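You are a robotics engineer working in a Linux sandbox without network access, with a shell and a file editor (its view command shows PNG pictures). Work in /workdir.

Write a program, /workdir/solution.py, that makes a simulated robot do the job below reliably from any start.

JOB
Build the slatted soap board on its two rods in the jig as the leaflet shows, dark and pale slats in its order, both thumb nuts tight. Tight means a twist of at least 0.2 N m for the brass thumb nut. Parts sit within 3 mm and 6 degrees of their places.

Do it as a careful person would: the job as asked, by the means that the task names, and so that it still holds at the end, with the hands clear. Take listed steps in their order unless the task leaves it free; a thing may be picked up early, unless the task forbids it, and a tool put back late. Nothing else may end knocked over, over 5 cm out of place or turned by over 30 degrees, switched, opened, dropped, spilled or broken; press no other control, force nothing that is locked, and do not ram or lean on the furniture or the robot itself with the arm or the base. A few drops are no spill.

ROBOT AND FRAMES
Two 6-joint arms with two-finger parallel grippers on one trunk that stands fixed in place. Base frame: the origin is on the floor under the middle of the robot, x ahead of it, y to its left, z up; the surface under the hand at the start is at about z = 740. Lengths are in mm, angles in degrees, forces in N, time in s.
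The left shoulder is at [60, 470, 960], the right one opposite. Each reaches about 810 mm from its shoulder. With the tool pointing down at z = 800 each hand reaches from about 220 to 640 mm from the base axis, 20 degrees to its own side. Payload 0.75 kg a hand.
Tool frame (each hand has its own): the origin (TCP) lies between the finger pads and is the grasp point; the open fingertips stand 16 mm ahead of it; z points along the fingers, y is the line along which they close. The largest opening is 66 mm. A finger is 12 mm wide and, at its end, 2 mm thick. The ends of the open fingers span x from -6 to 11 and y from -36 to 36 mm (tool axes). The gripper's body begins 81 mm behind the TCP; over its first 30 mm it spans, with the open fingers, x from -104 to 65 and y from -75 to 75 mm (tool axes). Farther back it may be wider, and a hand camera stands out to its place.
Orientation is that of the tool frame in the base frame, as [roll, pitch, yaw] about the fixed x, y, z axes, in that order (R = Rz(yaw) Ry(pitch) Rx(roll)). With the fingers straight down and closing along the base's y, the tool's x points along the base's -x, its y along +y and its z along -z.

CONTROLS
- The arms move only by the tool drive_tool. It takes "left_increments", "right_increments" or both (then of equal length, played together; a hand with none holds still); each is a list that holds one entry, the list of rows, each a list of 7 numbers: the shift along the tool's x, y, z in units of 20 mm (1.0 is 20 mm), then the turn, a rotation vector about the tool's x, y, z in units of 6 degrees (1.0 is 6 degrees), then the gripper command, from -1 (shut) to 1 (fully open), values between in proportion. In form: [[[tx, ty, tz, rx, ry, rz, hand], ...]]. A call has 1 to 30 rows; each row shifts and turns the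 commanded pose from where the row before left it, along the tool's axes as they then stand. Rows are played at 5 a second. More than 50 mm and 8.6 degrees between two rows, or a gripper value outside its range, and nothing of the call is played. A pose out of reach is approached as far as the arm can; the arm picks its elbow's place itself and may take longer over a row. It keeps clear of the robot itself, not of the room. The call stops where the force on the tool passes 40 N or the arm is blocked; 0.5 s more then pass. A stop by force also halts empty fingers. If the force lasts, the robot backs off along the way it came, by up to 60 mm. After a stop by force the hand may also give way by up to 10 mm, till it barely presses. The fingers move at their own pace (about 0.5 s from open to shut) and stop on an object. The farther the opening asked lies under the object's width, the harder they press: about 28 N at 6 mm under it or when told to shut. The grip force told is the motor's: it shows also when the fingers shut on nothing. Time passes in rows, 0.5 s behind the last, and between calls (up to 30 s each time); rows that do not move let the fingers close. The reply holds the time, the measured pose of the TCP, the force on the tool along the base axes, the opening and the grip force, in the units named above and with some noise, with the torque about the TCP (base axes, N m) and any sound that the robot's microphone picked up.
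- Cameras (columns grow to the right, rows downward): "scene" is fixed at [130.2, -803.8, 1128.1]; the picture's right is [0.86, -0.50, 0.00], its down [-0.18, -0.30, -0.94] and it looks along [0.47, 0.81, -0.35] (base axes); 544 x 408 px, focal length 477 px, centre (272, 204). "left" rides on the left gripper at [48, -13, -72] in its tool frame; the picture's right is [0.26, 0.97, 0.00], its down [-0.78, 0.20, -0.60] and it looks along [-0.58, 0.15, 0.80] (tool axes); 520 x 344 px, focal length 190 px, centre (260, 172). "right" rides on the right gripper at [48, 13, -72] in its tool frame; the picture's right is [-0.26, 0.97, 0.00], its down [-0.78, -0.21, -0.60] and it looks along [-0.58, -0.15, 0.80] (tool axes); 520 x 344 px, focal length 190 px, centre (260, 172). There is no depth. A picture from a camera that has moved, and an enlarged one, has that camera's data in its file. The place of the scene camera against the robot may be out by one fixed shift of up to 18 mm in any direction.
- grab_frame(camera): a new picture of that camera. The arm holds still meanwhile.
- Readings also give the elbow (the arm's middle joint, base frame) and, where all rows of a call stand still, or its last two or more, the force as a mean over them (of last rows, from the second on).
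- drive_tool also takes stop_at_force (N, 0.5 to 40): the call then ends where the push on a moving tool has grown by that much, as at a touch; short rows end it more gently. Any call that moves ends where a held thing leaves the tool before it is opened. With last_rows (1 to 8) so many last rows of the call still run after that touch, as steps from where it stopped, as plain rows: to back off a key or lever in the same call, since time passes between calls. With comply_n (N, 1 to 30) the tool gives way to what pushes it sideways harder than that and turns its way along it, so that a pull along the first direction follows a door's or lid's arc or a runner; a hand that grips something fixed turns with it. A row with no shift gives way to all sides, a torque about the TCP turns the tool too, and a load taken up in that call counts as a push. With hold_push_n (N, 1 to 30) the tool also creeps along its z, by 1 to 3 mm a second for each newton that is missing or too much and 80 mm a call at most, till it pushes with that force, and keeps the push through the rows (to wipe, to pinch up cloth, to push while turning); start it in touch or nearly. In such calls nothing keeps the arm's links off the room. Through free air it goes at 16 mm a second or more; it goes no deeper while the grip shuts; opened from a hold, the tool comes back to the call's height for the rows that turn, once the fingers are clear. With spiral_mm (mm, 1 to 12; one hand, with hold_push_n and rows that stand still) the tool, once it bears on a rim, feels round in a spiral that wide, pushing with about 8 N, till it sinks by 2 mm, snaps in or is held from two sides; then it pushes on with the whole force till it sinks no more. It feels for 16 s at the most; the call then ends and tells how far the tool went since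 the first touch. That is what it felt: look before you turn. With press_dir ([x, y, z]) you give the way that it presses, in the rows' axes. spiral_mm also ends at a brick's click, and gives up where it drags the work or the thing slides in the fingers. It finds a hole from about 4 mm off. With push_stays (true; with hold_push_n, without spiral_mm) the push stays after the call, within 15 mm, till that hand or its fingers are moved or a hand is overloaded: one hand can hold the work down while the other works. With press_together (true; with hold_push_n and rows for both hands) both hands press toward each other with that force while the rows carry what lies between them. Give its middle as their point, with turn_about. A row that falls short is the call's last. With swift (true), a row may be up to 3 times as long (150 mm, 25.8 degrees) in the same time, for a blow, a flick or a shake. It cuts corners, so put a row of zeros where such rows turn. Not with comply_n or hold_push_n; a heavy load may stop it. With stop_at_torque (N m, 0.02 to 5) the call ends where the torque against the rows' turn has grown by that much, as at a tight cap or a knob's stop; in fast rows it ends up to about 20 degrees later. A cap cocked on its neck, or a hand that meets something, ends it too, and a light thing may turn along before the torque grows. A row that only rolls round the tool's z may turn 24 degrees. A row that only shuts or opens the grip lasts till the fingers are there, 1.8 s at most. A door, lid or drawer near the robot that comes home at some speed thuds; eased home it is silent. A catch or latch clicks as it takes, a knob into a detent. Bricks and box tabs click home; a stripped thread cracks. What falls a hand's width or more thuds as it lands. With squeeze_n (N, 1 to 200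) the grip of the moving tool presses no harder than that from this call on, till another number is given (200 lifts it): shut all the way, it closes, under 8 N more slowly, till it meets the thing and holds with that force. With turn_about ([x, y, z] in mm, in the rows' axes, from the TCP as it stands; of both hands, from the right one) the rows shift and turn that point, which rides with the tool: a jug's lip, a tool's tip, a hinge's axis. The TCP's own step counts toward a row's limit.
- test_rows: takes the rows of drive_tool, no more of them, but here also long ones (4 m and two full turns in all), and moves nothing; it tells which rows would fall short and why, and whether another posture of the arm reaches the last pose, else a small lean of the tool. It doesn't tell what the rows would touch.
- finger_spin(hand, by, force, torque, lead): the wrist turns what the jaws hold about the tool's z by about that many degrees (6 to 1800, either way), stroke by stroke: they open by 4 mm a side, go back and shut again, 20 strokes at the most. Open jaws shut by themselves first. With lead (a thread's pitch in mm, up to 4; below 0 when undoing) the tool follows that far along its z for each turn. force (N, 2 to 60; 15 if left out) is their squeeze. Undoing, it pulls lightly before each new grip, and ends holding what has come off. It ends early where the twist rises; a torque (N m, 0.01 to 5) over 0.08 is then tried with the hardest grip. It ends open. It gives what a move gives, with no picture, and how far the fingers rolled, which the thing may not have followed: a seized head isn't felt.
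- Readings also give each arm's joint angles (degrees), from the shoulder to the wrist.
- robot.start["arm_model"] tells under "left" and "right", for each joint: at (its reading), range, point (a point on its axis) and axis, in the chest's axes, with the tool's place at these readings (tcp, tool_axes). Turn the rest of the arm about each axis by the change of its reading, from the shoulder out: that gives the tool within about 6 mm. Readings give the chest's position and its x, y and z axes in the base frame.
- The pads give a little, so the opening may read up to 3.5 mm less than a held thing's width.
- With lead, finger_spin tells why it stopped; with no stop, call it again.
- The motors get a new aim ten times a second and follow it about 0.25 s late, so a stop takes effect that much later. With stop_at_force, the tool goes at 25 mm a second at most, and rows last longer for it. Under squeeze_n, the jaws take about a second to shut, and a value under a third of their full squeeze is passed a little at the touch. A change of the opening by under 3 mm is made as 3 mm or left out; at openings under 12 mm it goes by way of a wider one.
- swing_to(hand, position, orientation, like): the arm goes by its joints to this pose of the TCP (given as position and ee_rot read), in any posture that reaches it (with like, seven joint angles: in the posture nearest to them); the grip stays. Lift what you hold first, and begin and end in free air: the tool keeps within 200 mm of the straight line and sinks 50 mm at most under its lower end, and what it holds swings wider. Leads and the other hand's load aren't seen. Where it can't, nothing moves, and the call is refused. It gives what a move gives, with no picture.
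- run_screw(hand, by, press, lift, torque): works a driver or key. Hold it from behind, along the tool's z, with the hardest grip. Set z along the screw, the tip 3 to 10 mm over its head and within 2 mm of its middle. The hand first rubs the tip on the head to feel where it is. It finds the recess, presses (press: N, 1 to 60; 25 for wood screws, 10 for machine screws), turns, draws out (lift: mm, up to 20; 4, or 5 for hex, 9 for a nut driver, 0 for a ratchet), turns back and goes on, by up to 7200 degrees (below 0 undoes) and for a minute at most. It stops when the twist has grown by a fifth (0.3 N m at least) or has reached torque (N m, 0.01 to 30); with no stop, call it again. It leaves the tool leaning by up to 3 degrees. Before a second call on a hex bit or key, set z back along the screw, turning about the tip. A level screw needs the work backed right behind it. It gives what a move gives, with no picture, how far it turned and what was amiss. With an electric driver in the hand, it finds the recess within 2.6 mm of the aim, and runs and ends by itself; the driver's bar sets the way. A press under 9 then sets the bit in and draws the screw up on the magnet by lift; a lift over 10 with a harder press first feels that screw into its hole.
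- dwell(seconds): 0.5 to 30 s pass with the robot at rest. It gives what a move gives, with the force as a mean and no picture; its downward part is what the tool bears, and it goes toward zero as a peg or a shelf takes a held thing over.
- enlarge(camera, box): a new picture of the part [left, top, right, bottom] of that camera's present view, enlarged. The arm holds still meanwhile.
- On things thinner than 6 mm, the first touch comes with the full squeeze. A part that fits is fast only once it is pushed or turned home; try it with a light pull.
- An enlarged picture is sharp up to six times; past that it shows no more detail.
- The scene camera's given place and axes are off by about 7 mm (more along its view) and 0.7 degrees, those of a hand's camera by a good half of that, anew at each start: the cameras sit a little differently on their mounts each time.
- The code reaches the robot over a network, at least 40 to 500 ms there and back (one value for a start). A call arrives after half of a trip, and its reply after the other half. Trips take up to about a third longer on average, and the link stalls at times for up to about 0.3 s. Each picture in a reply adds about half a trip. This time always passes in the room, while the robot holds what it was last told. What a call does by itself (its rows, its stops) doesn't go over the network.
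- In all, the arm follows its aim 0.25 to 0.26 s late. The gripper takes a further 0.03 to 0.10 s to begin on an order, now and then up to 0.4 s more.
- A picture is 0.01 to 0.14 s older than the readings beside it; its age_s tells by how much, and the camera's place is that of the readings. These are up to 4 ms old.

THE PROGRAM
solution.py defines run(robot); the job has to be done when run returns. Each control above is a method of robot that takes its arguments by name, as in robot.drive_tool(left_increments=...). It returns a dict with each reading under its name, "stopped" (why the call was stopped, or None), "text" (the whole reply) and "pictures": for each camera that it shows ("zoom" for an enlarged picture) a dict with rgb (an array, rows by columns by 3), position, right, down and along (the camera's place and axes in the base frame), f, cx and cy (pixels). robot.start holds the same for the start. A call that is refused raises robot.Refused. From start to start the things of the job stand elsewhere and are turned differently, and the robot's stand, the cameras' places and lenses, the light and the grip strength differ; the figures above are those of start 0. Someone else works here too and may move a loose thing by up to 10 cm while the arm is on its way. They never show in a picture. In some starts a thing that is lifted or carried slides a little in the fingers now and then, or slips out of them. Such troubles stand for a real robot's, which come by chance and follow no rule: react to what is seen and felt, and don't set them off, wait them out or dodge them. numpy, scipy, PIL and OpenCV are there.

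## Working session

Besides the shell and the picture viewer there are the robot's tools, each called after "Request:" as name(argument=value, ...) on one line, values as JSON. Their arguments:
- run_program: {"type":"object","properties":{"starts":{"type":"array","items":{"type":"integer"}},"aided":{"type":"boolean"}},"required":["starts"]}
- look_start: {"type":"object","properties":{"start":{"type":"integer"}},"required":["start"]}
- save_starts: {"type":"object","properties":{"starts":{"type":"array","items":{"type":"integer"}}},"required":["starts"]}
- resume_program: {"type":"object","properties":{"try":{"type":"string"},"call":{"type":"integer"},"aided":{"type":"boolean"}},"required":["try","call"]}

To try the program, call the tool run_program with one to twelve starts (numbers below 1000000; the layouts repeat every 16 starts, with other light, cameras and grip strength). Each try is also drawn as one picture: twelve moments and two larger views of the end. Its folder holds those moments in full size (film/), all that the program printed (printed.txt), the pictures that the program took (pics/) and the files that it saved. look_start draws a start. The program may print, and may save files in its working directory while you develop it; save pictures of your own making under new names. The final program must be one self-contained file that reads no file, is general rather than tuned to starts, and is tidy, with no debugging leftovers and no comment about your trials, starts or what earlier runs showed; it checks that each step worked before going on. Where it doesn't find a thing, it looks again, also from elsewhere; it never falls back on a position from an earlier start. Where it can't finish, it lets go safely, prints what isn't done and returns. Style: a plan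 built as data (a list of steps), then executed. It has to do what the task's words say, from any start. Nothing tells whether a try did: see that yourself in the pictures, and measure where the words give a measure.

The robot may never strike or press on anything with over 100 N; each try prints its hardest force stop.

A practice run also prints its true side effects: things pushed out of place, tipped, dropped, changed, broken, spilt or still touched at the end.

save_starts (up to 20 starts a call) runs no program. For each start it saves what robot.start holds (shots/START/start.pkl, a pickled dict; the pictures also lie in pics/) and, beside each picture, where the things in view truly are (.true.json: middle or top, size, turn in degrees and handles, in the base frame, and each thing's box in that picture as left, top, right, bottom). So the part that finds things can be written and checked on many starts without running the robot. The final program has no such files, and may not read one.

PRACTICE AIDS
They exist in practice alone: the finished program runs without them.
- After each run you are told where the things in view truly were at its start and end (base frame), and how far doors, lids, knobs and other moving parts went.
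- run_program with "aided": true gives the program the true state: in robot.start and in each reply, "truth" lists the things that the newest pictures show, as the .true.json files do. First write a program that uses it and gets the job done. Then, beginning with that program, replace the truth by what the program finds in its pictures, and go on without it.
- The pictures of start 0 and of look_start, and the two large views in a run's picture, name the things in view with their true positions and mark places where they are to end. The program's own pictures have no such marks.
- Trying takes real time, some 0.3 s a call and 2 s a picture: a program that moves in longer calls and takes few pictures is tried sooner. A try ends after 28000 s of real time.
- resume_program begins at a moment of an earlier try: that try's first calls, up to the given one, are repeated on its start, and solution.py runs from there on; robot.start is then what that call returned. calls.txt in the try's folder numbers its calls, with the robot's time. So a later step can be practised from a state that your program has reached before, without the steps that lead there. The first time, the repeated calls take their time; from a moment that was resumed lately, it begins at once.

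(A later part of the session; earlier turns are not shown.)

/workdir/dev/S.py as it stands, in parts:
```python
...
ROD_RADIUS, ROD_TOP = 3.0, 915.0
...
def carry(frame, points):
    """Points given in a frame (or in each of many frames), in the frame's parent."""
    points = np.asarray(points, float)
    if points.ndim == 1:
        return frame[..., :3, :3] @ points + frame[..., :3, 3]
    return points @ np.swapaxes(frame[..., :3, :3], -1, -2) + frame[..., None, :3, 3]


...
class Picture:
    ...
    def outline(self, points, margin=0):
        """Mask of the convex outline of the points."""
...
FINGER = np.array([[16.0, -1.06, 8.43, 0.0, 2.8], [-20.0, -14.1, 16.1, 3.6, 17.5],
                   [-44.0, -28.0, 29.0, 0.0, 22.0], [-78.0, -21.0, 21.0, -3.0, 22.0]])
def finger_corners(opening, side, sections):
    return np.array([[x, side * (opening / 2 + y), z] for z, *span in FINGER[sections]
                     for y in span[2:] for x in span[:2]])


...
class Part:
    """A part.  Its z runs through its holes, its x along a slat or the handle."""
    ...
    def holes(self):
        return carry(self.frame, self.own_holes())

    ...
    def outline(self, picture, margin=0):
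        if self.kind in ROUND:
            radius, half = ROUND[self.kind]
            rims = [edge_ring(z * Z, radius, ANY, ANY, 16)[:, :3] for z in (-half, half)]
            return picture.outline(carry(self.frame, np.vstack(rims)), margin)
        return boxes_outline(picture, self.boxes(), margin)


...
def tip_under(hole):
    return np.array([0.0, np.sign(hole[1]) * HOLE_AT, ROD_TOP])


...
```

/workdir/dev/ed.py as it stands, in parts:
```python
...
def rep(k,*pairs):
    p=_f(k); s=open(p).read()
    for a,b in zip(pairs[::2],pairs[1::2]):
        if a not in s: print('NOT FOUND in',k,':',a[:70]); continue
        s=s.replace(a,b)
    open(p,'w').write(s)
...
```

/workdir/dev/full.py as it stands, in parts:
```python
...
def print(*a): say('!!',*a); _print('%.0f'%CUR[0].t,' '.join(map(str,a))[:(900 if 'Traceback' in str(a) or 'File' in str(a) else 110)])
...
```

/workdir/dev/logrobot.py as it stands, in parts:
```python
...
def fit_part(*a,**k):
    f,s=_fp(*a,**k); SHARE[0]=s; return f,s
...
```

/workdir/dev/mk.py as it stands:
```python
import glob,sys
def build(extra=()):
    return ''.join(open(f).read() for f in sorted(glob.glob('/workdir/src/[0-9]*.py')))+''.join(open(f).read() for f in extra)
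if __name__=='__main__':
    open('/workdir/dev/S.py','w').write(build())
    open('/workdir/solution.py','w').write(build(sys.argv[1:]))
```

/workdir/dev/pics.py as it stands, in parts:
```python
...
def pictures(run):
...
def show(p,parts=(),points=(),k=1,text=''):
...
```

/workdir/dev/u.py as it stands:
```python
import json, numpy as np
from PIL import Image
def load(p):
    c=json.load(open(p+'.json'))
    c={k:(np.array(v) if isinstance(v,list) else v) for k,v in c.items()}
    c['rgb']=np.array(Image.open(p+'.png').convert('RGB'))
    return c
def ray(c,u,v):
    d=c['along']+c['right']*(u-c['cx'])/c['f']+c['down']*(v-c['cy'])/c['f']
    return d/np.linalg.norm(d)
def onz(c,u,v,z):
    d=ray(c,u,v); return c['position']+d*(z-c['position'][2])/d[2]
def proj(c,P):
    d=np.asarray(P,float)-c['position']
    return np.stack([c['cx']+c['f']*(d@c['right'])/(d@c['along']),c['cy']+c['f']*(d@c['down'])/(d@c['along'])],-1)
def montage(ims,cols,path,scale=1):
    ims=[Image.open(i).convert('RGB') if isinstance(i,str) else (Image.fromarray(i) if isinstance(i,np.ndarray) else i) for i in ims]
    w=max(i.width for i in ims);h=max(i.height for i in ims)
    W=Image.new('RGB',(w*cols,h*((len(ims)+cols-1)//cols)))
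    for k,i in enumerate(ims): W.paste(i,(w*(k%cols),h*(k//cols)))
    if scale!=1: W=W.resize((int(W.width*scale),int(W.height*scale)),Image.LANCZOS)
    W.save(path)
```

View /workdir/dev/m.png

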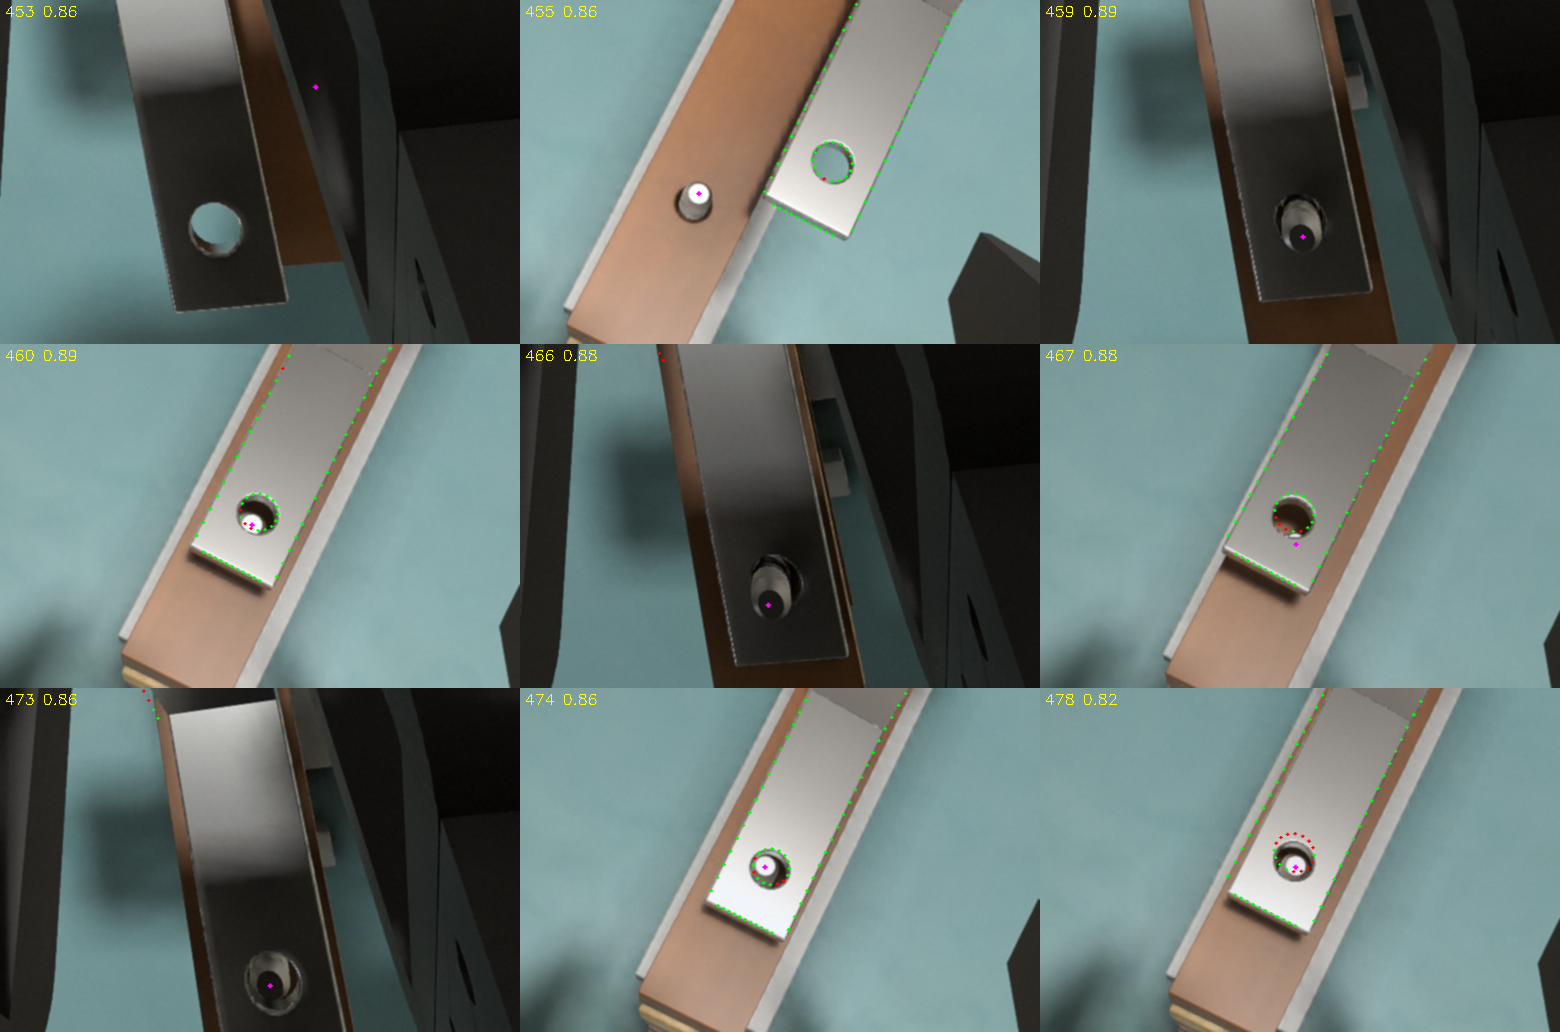

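```bash
cd /workdir/dev; cat ../src/20_vision.py ../src/30_calibration.py
```

```text
# ---------------------------------------------------------------------------------------------
# Pictures and edges

(ANY, TEAL, NOT_TEAL, WOOD, NOT_WOOD, LIGHT, BLACK, NOT_BLACK, BARE, DULL, GREY, WARM,
 DARKER, BRIGHTER) = range(14)
MAT_COLOUR = np.array([123.0, 156.0, 156.0])


def chroma(rgb):
    """Red and blue against green, on a log scale, and the brightness."""
    rgb = rgb + 6.0
    return np.log(rgb[..., 0] / rgb[..., 1]), np.log(rgb[..., 2] / rgb[..., 1]), rgb.mean(-1)


def colour_classes(rgb):
    """For each colour, whether it belongs to each of the classes above (last axis)."""
    red, blue, level = chroma(rgb)
    teal = (red < -0.125) & (level > 30)
    wood = (red - blue > 0.29) & (red > -0.06)
    warm = ~teal & (red - blue > np.where(level > 190, 0.05, 0.16))
    plain = ~teal & ~wood
    black = plain & (level < 100)
    return np.stack([level > 0, teal, ~teal, wood, ~wood, plain & (level > 95), black, ~black,
                     plain & (level > 55), plain & (level < 135), plain,
                     warm, level > 0, level > 0], -1)


def white_balance(data):
    """Gains that give the mat its usual colour in a camera's pictures."""
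    rgb = cv2.blur(np.asarray(data["rgb"], np.float32), (5, 5))
    red, blue, level = chroma(rgb)
    teal = (red < -0.11) & (np.abs(blue) < 0.12) & (level > 70)
    return MAT_COLOUR / np.percentile(rgb[teal], 60, axis=0) if teal.sum() > 500 else np.ones(3)


class Picture:
    """One picture; `camera` is the best known pose of its camera in the jig's frame."""

    def __init__(self, data, hand=None, gains=1.0):
        self.hand = hand
        self.rgb = cv2.GaussianBlur(np.asarray(data["rgb"] * gains, np.float32), (0, 0), 0.6)
        self.f, self.centre = float(data["f"]), np.array([data["cx"], data["cy"]], float)
        u, _, v = np.linalg.svd(np.column_stack([data["right"], data["down"], data["along"]]))
        self.told = pose(data["position"], u @ v)
        self.camera = self.told
        self.hidden = np.zeros(self.rgb.shape[:2], np.uint8)
        self.size = np.array(self.rgb.shape[1::-1])
        self.blockers = []          # boxes that hide what lies behind them

    def local(self, points):
        return (np.asarray(points, float) - self.camera[:3, 3]) @ self.camera[:3, :3]

    def project(self, points):
        local = self.local(points)
        return self.centre + self.f * local[..., :2] / np.maximum(local[..., 2:], 1.0)

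    def on_level(self, pixels, height):
        """Where the rays of the pixels meet a level plane."""
        flat = (np.asarray(pixels, float) - self.centre) / self.f
        rays = np.concatenate([flat, np.ones_like(flat[..., :1])], -1) @ self.camera[:3, :3].T
        reach = (height - self.camera[2, 3]) / np.minimum(rays[..., 2:], -1e-3)
        return self.camera[:3, 3] + rays * reach

    def sample(self, pixels, image=None):
        grid = np.clip(pixels - 0.5, -5, 5000).astype(np.float32)
        image = self.rgb if image is None else image
        return cv2.remap(image, grid[..., 0], grid[..., 1], cv2.INTER_LINEAR,
                         borderMode=cv2.BORDER_REPLICATE)

    def shows(self, pixels, border=3):
        """Whether pixels lie in the picture and not behind the hand or its load."""
        inside = np.all((pixels > border) & (pixels < self.size - border), -1)
        index = np.clip(pixels, 0, self.size - 1).astype(int)
        return inside & (self.hidden[index[..., 1], index[..., 0]] == 0)

    def visible(self, edges):
        """Those of the edge samples that the picture should show."""
        edges = edges[self.shows(self.project(edges[:, :3]))]
        if not self.blockers:
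            return edges
        frames, halves = map(np.array, zip(*self.blockers))
        eyes = carry(inverse(frames), self.camera[None, :3, 3])
        rays = carry(inverse(frames), edges[:, :3]) - eyes + 1e-9
        near, far = np.sort([(side * halves[:, None] - eyes) / rays for side in (-1, 1)], axis=0)
        return edges[~np.any(np.maximum(near.max(-1), 0) < np.minimum(far.min(-1), 0.99), axis=0)]

    def outline(self, points, margin=0):
        """Mask of the convex outline of the points."""
        mask = np.zeros_like(self.hidden)
        points = points[self.local(points)[:, 2] > 3]
        if len(points) > 2:
            hull = cv2.convexHull(np.clip(self.project(points) - 0.5, -2e4, 2e4)
                                  .round().astype(np.int32))
            cv2.fillConvexPoly(mask, hull, 1)
            if margin:
                cv2.polylines(mask, [hull], True, 1, 2 * int(margin) + 1)
        return mask


def edge_line(a, b, outward, inner, outer, step=5.0):
    """Samples of a straight edge.  A row holds point, tangent, outward way and two classes."""
    a, b = np.asarray(a, float), np.asarray(b, float)
    count = max(2, int(np.linalg.norm(b - a) / step))
    rows = np.empty((count, 11))
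    rows[:, :3] = a + (b - a) * ((np.arange(count) + 0.5) / count)[:, None]
    rows[:, 3:6], rows[:, 6:9], rows[:, 9:] = unit(b - a), outward, (inner, outer)
    return rows


def edge_ring(centre, radius, inner, outer, count=40):
    """Samples of a circle about the z axis."""
    angle = np.arange(count) * 2 * np.pi / count
    radial = np.column_stack([np.cos(angle), np.sin(angle), 0 * angle])
    return np.column_stack([centre + radius * radial, np.cross(Z, radial), radial,
                            np.tile((inner, outer), (count, 1))])


def edges_in(frame, edges):
    out = edges.copy()
    out[:, :3] = carry(frame, edges[:, :3])
    out[:, 3:6], out[:, 6:9] = edges[:, 3:6] @ frame[:3, :3].T, edges[:, 6:9] @ frame[:3, :3].T
    return out


def box_outline(low, high, eye, inner, outer, sides=range(4), inset=2.0, step=5.0, near=True):
    """The level edges of an upright box that bound it as seen from the eye."""
    rows = []
    for side in sides:
        axis, other, top = side // 2, 1 - side // 2, side % 2
        outward = np.eye(3)[axis] * (1 if top else -1)
        a, b = np.zeros(3), np.zeros(3)
        a[axis] = b[axis] = (high if top else low)[axis]
        a[other], b[other] = low[other] + inset, high[other] - inset
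        facing = (eye - a) @ outward > 0
        a[2] = b[2] = low[2] if facing and near else high[2]
        if not facing:
            rows.append(edge_line(a, b, outward, inner, outer, step))
        elif near:
            rows.append(edge_line(a, b, outward, inner, outer, step))
        else:
            rows.append(edge_line(a, b, outward, inner, ANY, step))
    return np.vstack(rows)


def edge_normals(picture, edges):
    """Where the edge samples should show, with their tangents and outward normals there."""
    points = edges[:, :3]
    pixels = picture.project(points)
    tangent = unit(picture.project(points + 0.1 * edges[:, 3:6]) - pixels)
    normal = tangent[:, ::-1] * [-1, 1]
    outward = picture.project(points + 0.1 * edges[:, 6:9]) - pixels
    return pixels, tangent, normal * np.sign(np.sum(outward * normal, 1))[:, None]


def edge_offsets(picture, edges, reach):
    """Pixels from each sample to the step in colour across it; NaN where there is none."""
    pixels, tangent, normal = edge_normals(picture, edges)
    each, reach = np.arange(len(edges)), reach[:, None]
    steps = np.arange(-int(2 * reach.max()) - 6, int(2 * reach.max()) + 7) / 2
    lines = pixels[:, None] + normal[:, None] * steps[:, None]
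    colours = sum(picture.sample(lines + side * tangent[:, None]) for side in (-1, 0, 1)) / 3
    slope = np.pad(np.linalg.norm(colours[:, 2:] - colours[:, :-2], axis=-1), ((0, 0), (1, 1)))
    classes = colour_classes(colours)
    inner, outer = (classes[each, :, edges[:, k].astype(int)] for k in (9, 10))
    sense = 1.0 * (edges[:, 10:] == BRIGHTER) - (edges[:, 10:] == DARKER)
    rise = np.mean(colours[:, 10:] - colours[:, :-10], -1)
    least = np.clip(2 + colours[:, 5:-5].mean(-1) / 16, 3, 7)
    peak = np.zeros(slope.shape, bool)
    peak[:, 5:-5] = (inner[:, :-10] & outer[:, 10:] & (sense * rise >= 0) & (slope[:, 5:-5] > least)
                     & (slope[:, 5:-5] >= slope[:, 4:-6]) & (slope[:, 5:-5] >= slope[:, 6:-4]))
    score = (peak & (np.abs(steps) <= reach)) * np.sqrt(slope) * np.exp(-(steps / reach) ** 2)
    best = np.clip(score.argmax(1), 1, len(steps) - 2)
    before, at, after = (slope[each, best + k] for k in (-1, 0, 1))
    offset = steps[best] + 0.25 * (before - after) / np.minimum(before - 2 * at + after, -1e-6)
    return np.where(score.max(1) > 0, offset, np.nan)


def edge_slopes(picture, edges, pivot):
    """Pixels that each sample moves along its normal for a shift and a turn about the pivot."""
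    normal, local = edge_normals(picture, edges)[2], picture.local(edges[:, :3])
    depth = np.maximum(local[:, 2:], 1.0)
    slope = np.hstack([normal / depth, -np.sum(normal * local[:, :2], 1)[:, None] / depth ** 2])
    slope = picture.f * slope @ picture.camera[:3, :3].T
    return np.hstack([slope, np.radians(np.cross(edges[:, :3] - pivot, slope))])


@dataclass
class Sight:
    """Edges of one rigid thing in one picture, and how the unknowns of a fit move them."""
    picture: Picture
    edges: np.ndarray
    pivot: np.ndarray
    motion: np.ndarray              # shift and turn about the pivot for each unknown
    worth: float = 40.0             # the samples count as so many independent ones at most
    mistakable: float = np.inf      # mm to the next edge that looks alike


def fit_edges(prior, cover, observe, guess=None, rounds=7):
    """Unknowns that bring the edges given by observe(unknowns) onto those in the pictures.

    Returns the unknowns, their covariance and, for each sight, how many samples fit of how many.
    """
    state, doubt = (prior.copy(), cover) if guess is None else (guess, cover / 4)
    known = np.linalg.inv(cover)
    for _ in range(rounds):
        rows, counts = [np.zeros((0, len(prior) + 3))], []
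        for sight in observe(state):
            picture, edges = sight.picture, sight.edges
            edges = edges[picture.local(edges[:, :3])[:, 2] > 15]
            slopes = edge_slopes(picture, edges, sight.pivot) @ sight.motion
            spread = np.sqrt(np.sum(slopes @ doubt * slopes, 1))
            sure = spread * picture.local(edges[:, :3])[:, 2] / picture.f < sight.mistakable / 3
            total, edges, slopes, spread = len(edges), edges[sure], slopes[sure], spread[sure]
            if not len(edges):
                counts.append((0, total))
                continue
            grain = np.sqrt(max(picture.f / 200, 1))
            offsets = edge_offsets(picture, edges, np.minimum(2.5 * spread + 2 * grain, 45))
            found = np.column_stack([slopes, offsets, 0.6 * (spread + grain), np.full(
                len(edges), min(1, sight.worth / len(edges)) / grain ** 2)])
            rows.append(found[np.isfinite(offsets)])
            counts.append((int(np.sum(np.abs(offsets) < 1.2 * grain)), total))
        rows = np.vstack(rows)
        slopes, offsets, scale, share = rows[:, :-3], *rows[:, -3:].T
        step, information = np.zeros(len(prior)), known
        for widening in (3, 2, 1.5, 1, 1):
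            weight = share / 0.3 / (1 + ((offsets - slopes @ step) / scale / widening) ** 2) ** 2
            information = known + slopes.T @ (slopes * (weight / np.maximum(scale, 1) ** 2)[:, None])
            step = np.linalg.solve(information, known @ (prior - state)
                                   + slopes.T @ (weight / np.maximum(scale, 1) ** 2 * offsets))
        state = state + step
        doubt = 0.3 * doubt + 0.7 * np.linalg.inv(information)
    return state, np.linalg.inv(information), np.array(counts)


def best_fit(prior, cover, observe, good=0.8, tries=6):
    """Like fit_edges, but from several starting points if too few of the samples fit."""
    fits, chance = [], np.random.default_rng(1)
    for k in range(tries):
        guess = prior + np.linalg.cholesky(cover) @ chance.normal(size=len(prior)) if k else None
        state, left, counts = fit_edges(prior, cover, observe, guess)
        strain = (state - prior) @ np.linalg.solve(cover, state - prior)
        fits.append((counts[:, 0].sum() - strain, state, left, counts))
        if counts[:, 0].sum() >= good * counts[:, 1].sum():
            break
    return max(fits, key=lambda fit: fit[0])[1:]


# ---------------------------------------------------------------------------------------------
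# Calibration

# Sections of one finger in the tool's frame: z, lowest and highest x, inner and outer face.
FINGER = np.array([[16.0, -1.06, 8.43, 0.0, 2.8], [-20.0, -14.1, 16.1, 3.6, 17.5],
                   [-44.0, -28.0, 29.0, 0.0, 22.0], [-78.0, -21.0, 21.0, -3.0, 22.0]])


def finger_corners(opening, side, sections):
    return np.array([[x, side * (opening / 2 + y), z] for z, *span in FINGER[sections]
                     for y in span[2:] for x in span[:2]])


def finger_edges(eye, opening, side):
    """Outline of a fingertip as seen from the eye, in the tool's frame."""
    corners = finger_corners(opening, side, [0, 1])
    view = unit(corners.mean(0) - eye)
    flat = (corners - eye) / ((corners - eye) @ view)[:, None]
    flat = flat @ np.column_stack([unit(np.cross(view, X)), unit(np.cross(view, Y))])
    hull = cv2.convexHull((1000 * flat).astype(np.float32), returnPoints=False).ravel()
    rows = []
    for a, b in zip(hull, np.roll(hull, -1)):
        if min(a, b) < 4 and (max(a, b) > 3 or a % 2 != b % 2):
            outward = np.cross(corners[b] - corners[a], corners[a] - eye)
            outward = unit(outward * np.sign(outward @ (corners[a] - corners.mean(0))))
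            rows.append(edge_line(corners[a], corners[b], outward, BLACK, NOT_BLACK,
                                  0.9 if max(a, b) < 4 else 1.6)[1:-1])
    return np.vstack(rows)


def mat_edges(eye):
    return box_outline(np.r_[MAT_LOW, TABLE_Z], np.r_[MAT_HIGH, MAT_Z], eye, TEAL, BARE,
                       inset=16.0)


def jig_edges(eye):
    rails, stops = np.array([*RAIL, 0]), np.array([STOP[0], STOP[2], 0])
    return np.vstack([
        box_outline(MAT_Z * Z - rails, JIG_TOP * Z + rails, eye, LIGHT, TEAL, (0, 1), 3, 4, False),
        box_outline(MAT_Z * Z - stops, JIG_TOP * Z + stops, eye, LIGHT, TEAL, (2, 3), 3, 2, False)])


def locate_mat(pictures):
    """Rough place of the jig in the base frame: where the mat best covers what is teal."""
    cell, low = 5.0, np.array([-100.0, -1000.0])
    grid = np.stack(np.meshgrid(np.arange(260), np.arange(400), indexing="ij"), -1) * cell + low
    votes = np.zeros(grid.shape[:2], np.float32)
    for picture in pictures:
        points = np.dstack([grid, np.full(votes.shape, MAT_Z)])
        pixels = picture.project(points)
        classes = colour_classes(picture.sample(pixels))
        seen = picture.shows(pixels) & (picture.local(points)[..., 2] > 50)
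        votes += seen * (classes[..., TEAL] - 0.5 * classes[..., LIGHT])
    size = ((MAT_HIGH - MAT_LOW) / cell).astype(int)
    score = cv2.boxFilter(votes, -1, (int(size[1]), int(size[0])), borderType=cv2.BORDER_CONSTANT)
    return grid[np.unravel_index(score.argmax(), score.shape)] - (MAT_LOW + MAT_HIGH) / 2


class Calibration:
    """Kalman filter for the jig's place and for what the arms' readings do not show.

    The state holds the jig's x, y, z and heading and then, for each arm, six values each for the
    joints' offsets, their give under weight, their wander with posture and the camera's mount.
    """

    OFFSET, GIVE, WANDER, MOUNT = range(4)
    SPREAD = np.array([[0.9, 1.3, 1.3, 2.5, 2.5, 2.5], [0.001, 0.1, 0.2, 0.5, 0.5, 0.001],
                       [0.08, 0.12, 0.12, 0.25, 0.25, 0.25], [4.0, 4.0, 4.0, 0.35, 0.35, 0.35]])
    WANDER_SPAN = 60.0

    def __init__(self, start):
        self.gains = {name: white_balance(data) for name, data in start["pictures"].items()}
        pictures = {name: Picture(data, gains=self.gains[name])
                    for name, data in start["pictures"].items()}
        self.posture = {hand: read_joints(hand, start) for hand in SHOULDER}
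        self.lens = {hand: inverse(forward(hand, q)) @ pictures[hand].told
                     for hand, q in self.posture.items()}
        self.state = np.r_[locate_mat(pictures.values()), np.zeros(50)]
        self.cover = np.diag(np.r_[15.0, 15.0, 0.5, 0.3, np.tile(self.SPREAD.ravel(), 2)] ** 2)

    @staticmethod
    def span(hand, kind):
        return np.arange(6) + 4 + 6 * kind + (24 if hand == "right" else 0)

    def jig(self):
        return pose(self.state[:3], spin(2, self.state[3]))

    def kept(self, hand, q):
        """Share of the last seen wander that still holds at a posture."""
        away = np.linalg.norm(q - self.posture[hand], axis=-1, keepdims=True)
        return np.exp(-np.nan_to_num(away) / self.WANDER_SPAN)

    def bias(self, hand, q):
        offset, give, wander = (self.state[self.span(hand, kind)] for kind in range(3))
        return offset + give * gravity_torque(hand, q) + wander * self.kept(hand, q)

    def tool(self, hand, q):
        """True pose of the tool at read joint angles."""
        return inverse(self.jig()) @ forward(hand, q + self.bias(hand, q))

    def joints(self, hand, tool, near, alike):
        """Read joint angles at which the tool truly has a pose."""
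        q = backward(hand, self.jig() @ tool, near, alike)
        return q - self.bias(hand, q - self.bias(hand, q))

    def mount(self, hand):
        return nudged(self.lens[hand], self.state[self.span(hand, self.MOUNT)])

    def jacobian(self, hand, q, point):
        """Shift of a point that rides on the hand, and its turn, for one degree of each joint."""
        matrix = jacobian(hand, q + self.bias(hand, q), carry(self.jig(), point))
        return np.kron(np.eye(2), self.jig()[:3, :3].T) @ matrix

    def camera_motion(self, hand, q):
        """How the state moves the camera: against the jig, and against its own fingers."""
        tool = self.tool(hand, q)
        eye = carry(tool, self.mount(hand)[:3, 3])
        own = np.zeros((6, len(self.state)))
        own[:, self.span(hand, self.MOUNT)] = np.kron(np.eye(2), tool[:3, :3])
        whole, joints = own.copy(), self.jacobian(hand, q, eye)
        whole[:, self.span(hand, self.OFFSET)] = whole[:, self.span(hand, self.WANDER)] = joints
        whole[:, self.span(hand, self.GIVE)] = joints * gravity_torque(hand, q)
        whole[:3, :3] = -self.jig()[:3, :3].T
        whole[:, 3] = -np.r_[np.radians(np.cross(Z, eye)), Z]
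        return whole, own

    def wander(self, hand, q):
        """Lets the wander fade and grow uncertain for the way from the last picture."""
        kept, span = 0.98 * self.kept(hand, q)[0], self.span(hand, self.WANDER)
        self.state[span] *= kept
        self.cover[span] *= kept
        self.cover[:, span] *= kept
        self.cover[span, span] += (1 - kept ** 2) * self.SPREAD[self.WANDER] ** 2
        self.posture[hand] = q

    def absorb(self, picture, q, opening, landmarks, cover_up):
        """Learns from a hand camera's picture and sets the picture's camera.

        landmarks(eye) gives edges of the workplace, each with the distance to a like one;
        cover_up(picture) gives the mask of things that stand before them.
        """
        hand = picture.hand
        q = refine_joints(hand, q, picture.told @ inverse(self.lens[hand]), 0.01, 0.3)
        self.wander(hand, q)

        def observe(state):
            self.state = state
            picture.tool = self.tool(hand, q)
            picture.camera = picture.tool @ self.mount(hand)
            eye, (whole, own) = picture.camera[:3, 3], self.camera_motion(hand, q)
            picture.hidden[:] = 0
            tips = picture.visible(edges_in(picture.tool, np.vstack(
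                [finger_edges(self.mount(hand)[:3, 3], opening, side) for side in (-1, 1)])))
            for side in (-1, 1):
                for k in range(len(FINGER) - 1):
                    corners = carry(picture.tool, finger_corners(opening, side, [k, k + 1]))
                    picture.hidden |= picture.outline(corners, 2 + 5 * k)
            fingers = picture.hidden.copy()
            picture.hidden |= cover_up(picture)
            sights = [Sight(picture, picture.visible(edges), eye, -whole, mistakable=apart)
                      for edges, apart in landmarks(eye)]
            picture.hidden = fingers
            return sights + [Sight(picture, tips, eye, -own, worth=15 * (opening > 30))]

        state, self.cover, counts = best_fit(self.state, self.cover, observe)
        observe(state)
        picture.q, picture.counts = q, counts

    def pin(self, picture, seen, true):
        """Learns from the last picture showing a known point where another should show."""
        cross, eye = edge_ring(true, 0.0, ANY, ANY, 4)[:2], picture.camera[:3, 3]
        slopes = edge_slopes(picture, cross, eye) @ -self.camera_motion(picture.hand, picture.q)[0]
        miss = edge_normals(picture, cross)[2] @ (picture.project(seen) - picture.project(true))
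        gain = self.cover @ slopes.T @ np.linalg.inv(slopes @ self.cover @ slopes.T + 0.3 * np.eye(2))
        self.state, self.cover = self.state + gain @ miss, self.cover - gain @ slopes @ self.cover
        picture.camera = self.tool(picture.hand, picture.q) @ self.mount(picture.hand)
```

```bash
cd /workdir/dev; cat > t9.py <<'E'
from pics import *
ims=[]
for run,ns in (('020_start8',(452,453)),('020_start3',(415,416)),('020_start5',(475,476)),('020_start0',(488,489))):
  P={p.n:p for p in pictures('../runs/'+run)}
  for n in [k for k in range(ns[0]-2,ns[1]+1) if k in P and P[k].hand=='right'][:2]:
    p=P[n]; im=show(p,text=run)
    for side in (-1,1):
        for k in range(3):
            m=p.outline(carry(p.tool,finger_corners(p.d['opening'],side,[k,k+1])),0)
            cv2.drawContours(im,cv2.findContours(m,cv2.RETR_LIST,cv2.CHAIN_APPROX_NONE)[0],-1,[(255,0,0),(0,255,0),(255,255,0)][k],1)
    ims.append(im)
u.montage(ims,3,'m.png')
E
python3 t9.py
```

```text
(no output)
```

View /workdir/dev/m.png

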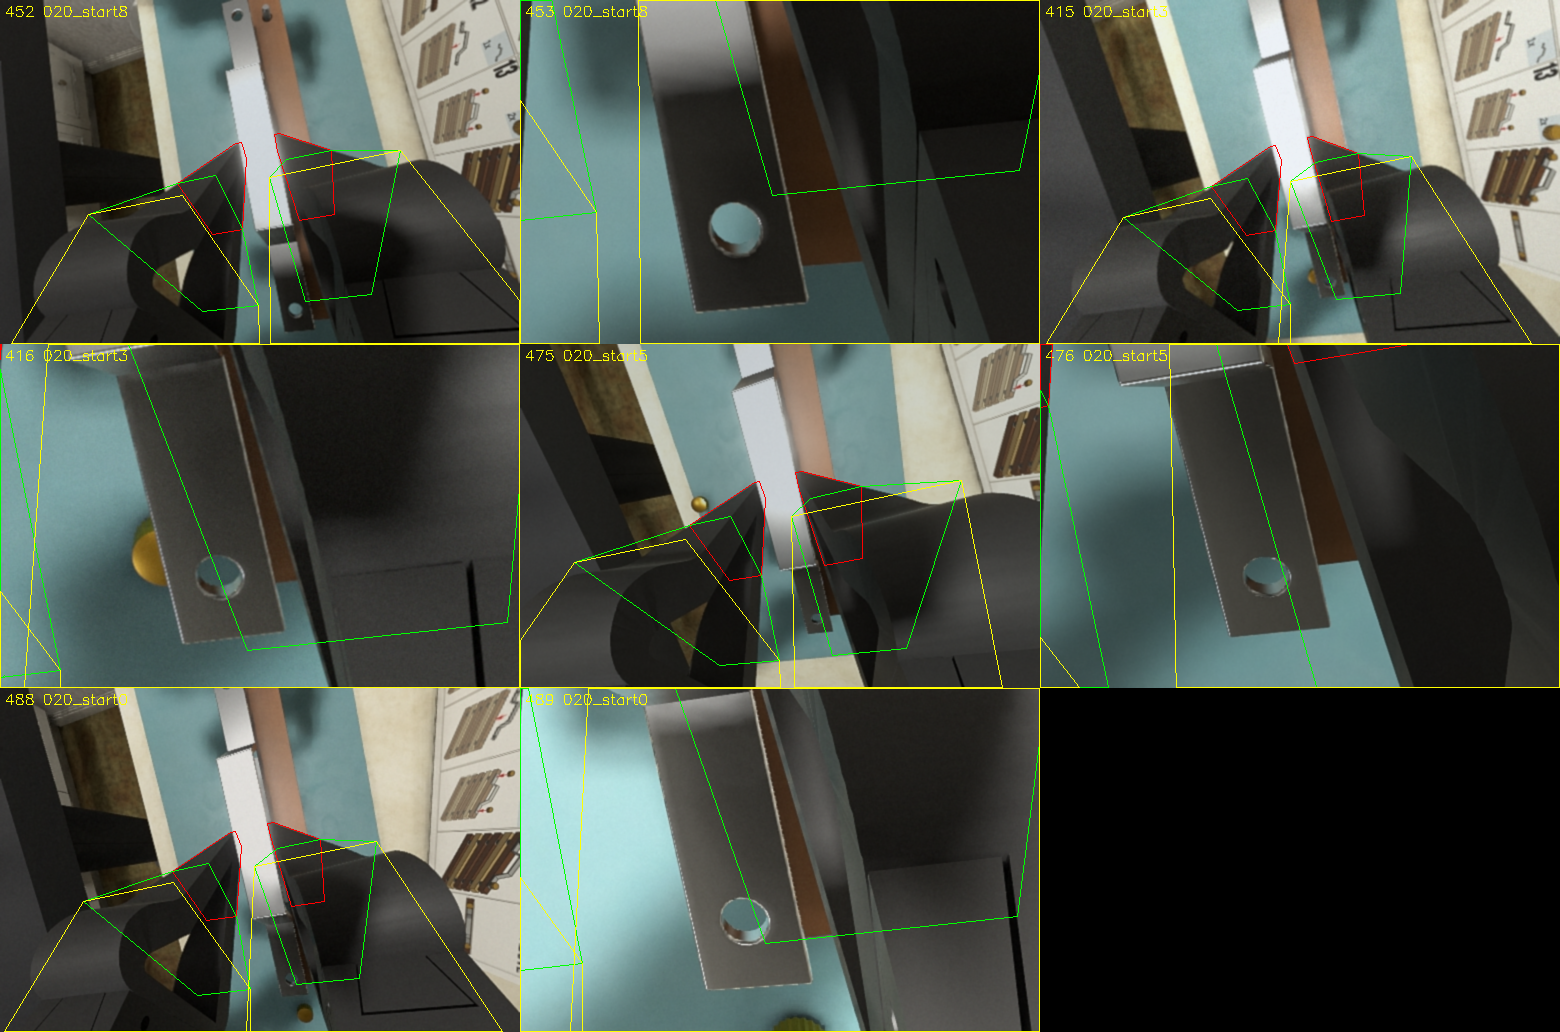

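```bash
cd /workdir/dev; cat > t9.py <<'E'
from pics import *
import S
S.FINGER[2,3]=4.5; S.FINGER[3,3]=4.5
ims=[]
P=[p for p in pictures('../runs/020_start8') if p.f<300]
for hand in ('right','left'):
  for want in (66,45,34,25,17):
    p=min([p for p in P if p.hand==hand],key=lambda p:abs(p.d['opening']-want)); 
    p.rgb=255*(np.clip(p.rgb,0,255)/255)**.6
    im=show(p,text='%.0f'%p.d['opening'])
    for side in (-1,1):
        for k in range(3):
            m=p.outline(carry(p.tool,finger_corners(p.d['opening'],side,[k,k+1])),0)
            cv2.drawContours(im,cv2.findContours(m,cv2.RETR_LIST,cv2.CHAIN_APPROX_NONE)[0],-1,[(255,0,0),(0,255,0),(255,255,0)][k],1)
    ims.append(im)
u.montage(ims[:9],3,'m.png')
E
python3 t9.py
```

```text
(no output)
```

View /workdir/dev/m.png

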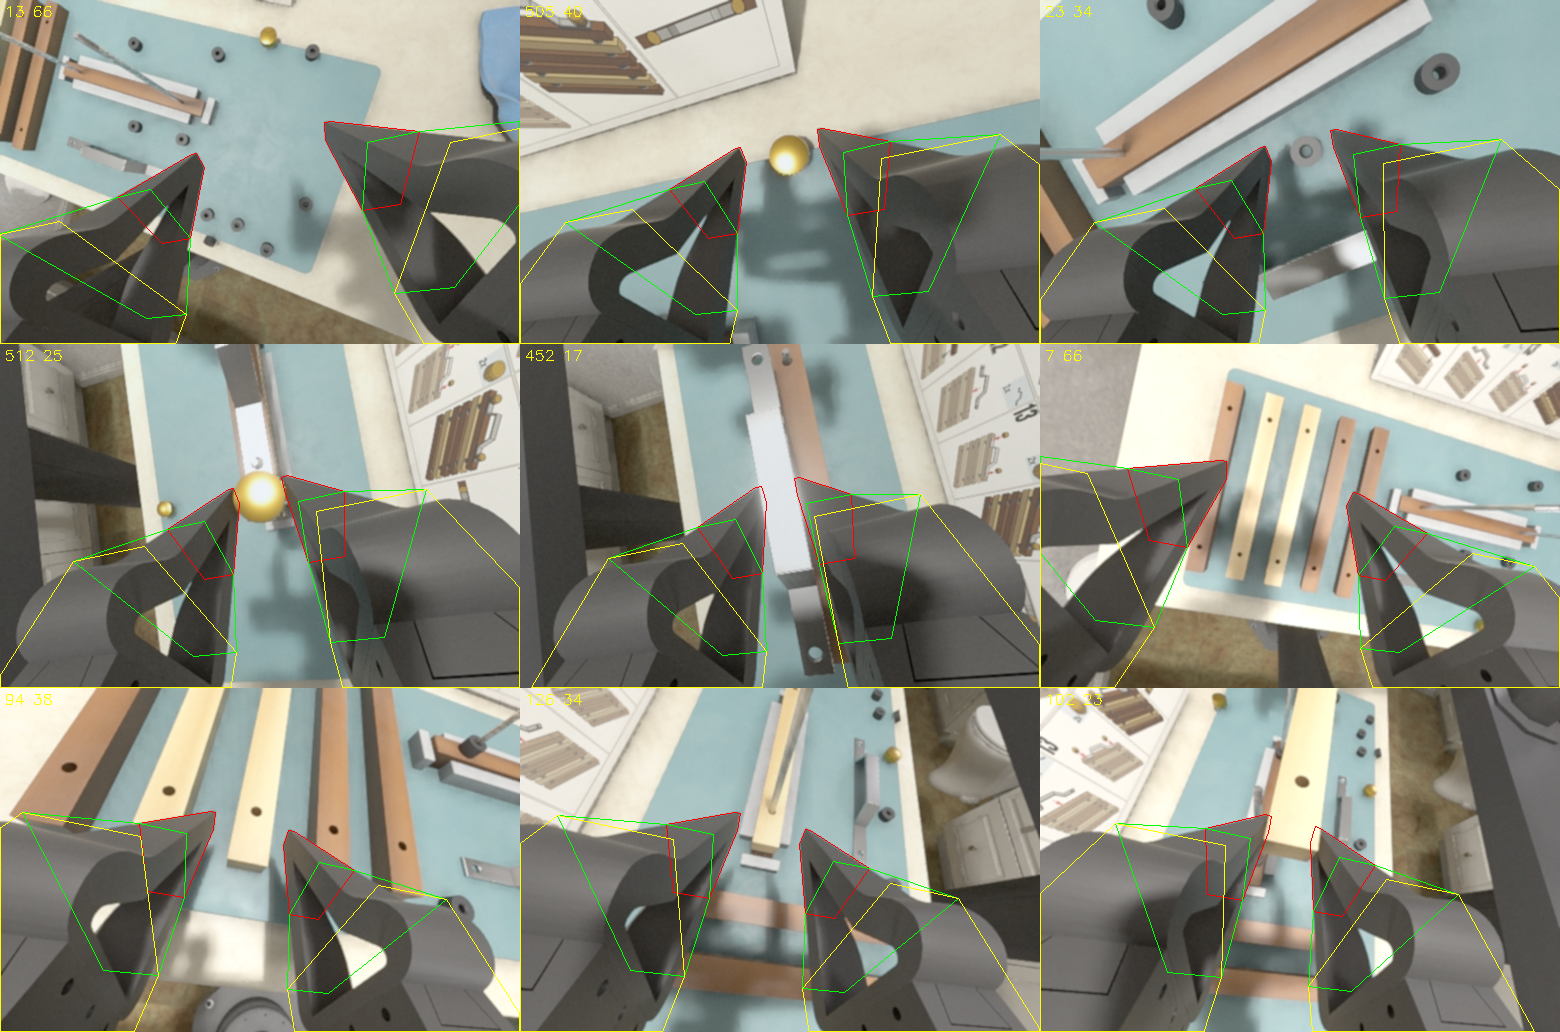

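```bash
cd /workdir/dev; cat ed.py; python3 - <<'E'
from ed import *
rep('30','[-44.0, -28.0, 29.0, 0.0, 22.0], [-78.0, -21.0, 21.0, -3.0, 22.0]])','[-44.0, -28.0, 29.0, 4.5, 23.0], [-78.0, -21.0, 21.0, 4.5, 23.0]])')
E
python3 mk.py logrobot.py full.py; cat > rf.py <<'E'
"""rf.py run kind [n...]: repeat the recorded close fits of a kind"""
from pics import *
import sys
run='../runs/'+sys.argv[1]; ns=list(map(int,sys.argv[3:]))
P={p.n:p for p in pictures(run)}; F=pickle.load(open(run+'/fits.pkl','rb')); ims=[]
for f in F:
    if f['kind']!=sys.argv[2]: continue
    ps=[]
    for k,cam,bl in f['pics']:
        p=P[k]; p.camera=cam; p.blockers=bl; ps.append(p)
    fr,sh=fit_part(Part(f['kind'],f['frame']),ps,f['cover'],f['tries']); part=Part(f['kind'],fr)
    rel=lambda fr:np.round([h-tip_under(h) for h in Part(f['kind'],fr).holes()],1).tolist()
    print(f['n'],f['by'][:6],'prior',rel(f['frame']),'old %.2f'%f['result'][1],rel(f['result'][0]),'new %.2f'%sh,rel(fr))
    if f['n'] in ns: ims+=[show(p,[part],[np.array([0,y,ROD_TOP]) for y in (-95,95)],text='%.2f'%sh) for p in ps if p.f>300]
if ims: u.montage(ims,3 if len(ims)>4 else 2,'m.png')
E
for s in 0 3 5; do python3 rf.py 020_start$s handle; done;  python3 rf.py 020_start8 handle 455 460 467 474 478
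```

```text
import glob
def _f(k): return glob.glob(f'/workdir/src/{k}*.py')[0]
def rep(k,*pairs):
    p=_f(k); s=open(p).read()
    for a,b in zip(pairs[::2],pairs[1::2]):
        if a not in s: print('NOT FOUND in',k,':',a[:70]); continue
        s=s.replace(a,b)
    open(p,'w').write(s)
def between(k,a,b,new):
    p=_f(k); s=open(p).read(); i=s.index(a); j=s.index(b,i+1) if b else len(s)
    open(p,'w').write(s[:i]+new+s[j:])
460 settle prior [[-67.4, -19.4, -167.0], [-146.0, -36.4, -167.0]] old 0.00 [[-67.4, -19.4, -167.0], [-146.0, -36.4, -167.0]] new 0.00 [[-67.4, -19.4, -167.0], [-146.0, -36.4, -167.0]]
479 settle prior [[-98.6, -114.3, -167.0], [-168.5, 62.3, -167.0]] old 0.94 [[-98.5, -114.2, -166.9], [-168.9, 62.3, -166.7]] new 0.95 [[-98.5, -114.2, -166.9], [-168.8, 62.3, -166.7]]
491 measur prior [[-20.8, -12.2, 11.2], [-20.2, -12.2, 10.8]] old 0.85 [[-19.8, -13.6, 10.1], [-19.9, -13.6, 9.9]] new 0.84 [[-19.8, -13.8, 10.2], [-20.0, -13.8, 9.3]]
495 measur prior [[-0.1, -0.4, -8.5], [1.2, -0.7, 3.2]] old 0.95 [[0.1, -1.5, -6.5], [1.6, -1.7, 0.7]] new 0.88 [[-2.4, -1.2, -8.3], [1.7, -1.5, 1.4]]
501 measur prior [[0.7, -2.0, -7.5], [0.3, -2.0, -9.1]] old 0.96 [[0.6, -1.3, -8.3], [0.3, -1.3, -8.3]] new 0.89 [[-2.6, -2.1, -9.8], [-0.1, -2.1, -10.8]]
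508 rests_ prior [[-0.0, 0.0, -9.0], [0.0, 0.0, -9.0]] old 0.91 [[1.1, -0.8, -10.0], [0.6, -0.8, -8.7]] new 0.90 [[0.8, -0.9, -10.3], [0.5, -0.9, -8.9]]
408 settle prior [[-120.1, -0.3, -167.0], [-119.7, -0.3, -167.0]] old 0.86 [[-119.9, 0.3, -166.6], [-120.0, 0.3, -166.7]] new 0.89 [[-120.0, 0.2, -166.7], [-120.0, 0.2, -166.6]]
418 measur prior [[-19.5, -14.0, 12.1], [-18.7, -14.0, 11.1]] old 0.89 [[-14.4, -14.8, 29.7], [-20.9, -16.5, 4.7]] new 0.89 [[-20.4, -15.3, 9.1], [-20.0, -15.3, 7.9]]
423 measur prior [[-0.7, 1.3, -4.7], [-0.2, 0.8, 8.2]] old 0.96 [[-3.7, -2.6, 5.4], [1.8, -3.0, -5.1]] new 0.91 [[-3.8, -2.6, 4.4], [1.8, -2.9, -4.9]]
428 measur prior [[-0.9, 1.6, -4.9], [-2.2, 1.2, 6.9]] old 1.00 [[-1.3, -1.7, 4.1], [-2.1, -2.0, -6.8]] new 0.89 [[-1.4, -1.7, 1.7], [-2.1, -1.8, -6.2]]
432 measur prior [[-2.5, 0.8, -6.6], [-2.6, 0.5, 5.4]] old 1.00 [[-2.3, -2.8, 0.9], [-2.6, -2.9, -4.9]] new 1.00 [[-2.3, -2.8, 0.9], [-2.6, -2.9, -4.9]]
436 measur prior [[1.0, 1.7, -4.8], [0.8, 1.3, 7.8]] old 0.93 [[0.0, -0.1, -0.3], [1.5, -0.1, 2.7]] new 0.93 [[0.0, -0.1, -0.3], [1.5, -0.1, 2.7]]
440 measur prior [[-0.2, 1.8, -5.5], [-0.1, 1.5, 6.3]] old 0.95 [[-0.4, -0.3, -0.1], [-0.7, -0.3, -0.1]] new 0.95 [[-0.4, -0.3, -0.1], [-0.7, -0.3, -0.1]]
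444 measur prior [[0.4, -0.1, -5.7], [0.4, -0.5, 6.8]] old 0.93 [[-0.2, -2.4, -0.5], [0.6, -2.4, 0.9]] new 0.93 [[-0.2, -2.4, -0.5], [0.6, -2.4, 0.9]]
467 settle prior [[-123.5, 21.3, -167.0], [-112.5, 21.0, -167.0]] old 0.96 [[-123.7, 21.0, -167.5], [-112.9, 20.6, -167.5]] new 0.96 [[-123.7, 21.0, -167.5], [-112.9, 20.6, -167.5]]
478 measur prior [[-20.5, -14.1, 12.0], [-20.7, -14.1, 11.7]] old 0.87 [[-20.8, -14.3, 10.6], [-20.2, -14.3, 13.2]] new 0.87 [[-20.1, -15.5, 10.7], [-20.6, -15.5, 10.6]]
483 measur prior [[-1.9, 0.5, -7.7], [-2.1, 0.1, 3.8]] old 0.89 [[0.2, -2.2, -3.1], [-2.3, -2.2, -2.8]] new 0.93 [[-1.3, -0.8, -7.5], [-1.7, -1.1, 1.7]]
489 measur prior [[0.4, -0.6, -7.5], [0.5, -0.9, 3.4]] old 0.89 [[-0.4, -2.5, -2.9], [0.5, -2.5, -2.6]] new 0.90 [[-1.3, -1.3, -5.4], [1.1, -1.4, 1.8]]
494 measur prior [[-2.1, 0.7, -6.6], [-2.3, 0.3, 5.3]] old 0.91 [[-2.5, -1.9, -0.6], [-2.4, -1.9, -3.5]] new 0.96 [[-3.0, -1.6, -2.3], [-2.3, -1.6, -2.5]]
499 measur prior [[1.0, -0.8, -6.9], [0.8, -1.1, 4.3]] old 0.82 [[0.6, -0.9, -8.0], [1.0, -1.4, 6.6]] new 0.90 [[0.5, -0.6, -6.4], [1.1, -1.2, 7.5]]
505 measur prior [[1.6, -1.5, -5.1], [2.4, -1.6, -6.3]] old 0.90 [[1.3, -1.2, -5.2], [2.1, -1.2, -7.0]] new 0.93 [[1.0, -0.8, -8.5], [2.2, -0.8, -5.6]]
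512 rests_ prior [[-0.0, 0.0, -9.0], [0.0, 0.0, -9.0]] old 0.95 [[0.7, -0.1, -9.6], [0.9, -0.1, -9.2]] new 0.95 [[0.7, -0.1, -9.6], [0.9, -0.1, -9.2]]
445 settle prior [[-120.0, 0.0, -167.0], [-119.9, 0.0, -167.0]] old 0.87 [[-120.1, -0.5, -167.1], [-120.5, -0.5, -166.8]] new 0.87 [[-120.1, -0.5, -167.1], [-120.5, -0.5, -166.8]]
455 measur prior [[-20.2, -13.2, 10.6], [-19.4, -13.2, 11.2]] old 0.86 [[-20.7, -13.1, 10.7], [-20.1, -13.1, 11.8]] new 0.86 [[-20.5, -13.1, 10.6], [-20.0, -13.1, 11.8]]
460 measur prior [[-0.3, 0.6, -7.2], [-0.2, 0.1, 5.4]] old 0.89 [[-0.3, -2.7, -2.1], [-0.1, -2.7, -1.8]] new 0.85 [[-0.1, 0.0, -7.7], [0.1, -0.4, 4.3]]
467 measur prior [[1.4, -1.2, -5.2], [2.7, -1.6, 6.7]] old 0.88 [[-0.2, -1.8, -2.5], [2.8, -2.1, 7.5]] new 0.93 [[1.5, -0.2, -9.7], [2.7, -1.2, 9.8]]
474 measur prior [[-0.9, 2.4, -3.9], [-1.6, 2.0, 9.0]] old 0.86 [[0.5, -0.5, 2.6], [-1.1, -0.6, -2.3]] new 0.83 [[0.9, 0.8, -2.4], [-0.9, 0.7, 1.8]]
478 measur prior [[1.4, 2.3, -4.8], [0.5, 1.9, 8.1]] old 0.82 [[1.6, 4.4, -8.3], [1.3, 3.1, 13.8]] new 0.82 [[1.6, 4.4, -8.3], [1.3, 3.1, 13.8]]
484 measur prior [[0.8, 1.7, -6.2], [0.4, 1.3, 6.1]] old 0.97 [[1.2, -2.3, 1.9], [-0.1, -2.5, -6.5]] new 0.86 [[1.0, -1.4, 0.0], [-0.2, -1.5, -3.2]]
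489 measur prior [[0.0, -1.3, -7.2], [0.1, -1.7, 4.7]] old 0.84 [[-0.2, -0.6, -9.4], [0.2, -1.4, 8.2]] new 0.84 [[-0.2, -0.6, -9.4], [0.2, -1.4, 8.2]]
494 measur prior [[0.6, -1.0, -8.2], [1.3, -1.0, -9.3]] old 0.94 [[0.6, -1.5, -5.3], [1.3, -1.7, -13.8]] new 0.94 [[0.6, -1.5, -5.3], [1.3, -1.7, -13.8]]
501 rests_ prior [[-0.0, 0.0, -9.0], [0.0, 0.0, -9.0]] old 0.86 [[0.7, 0.7, -11.8], [1.0, 0.7, -8.2]] new 0.86 [[0.7, 0.6, -12.1], [1.0, 0.6, -8.2]]
```

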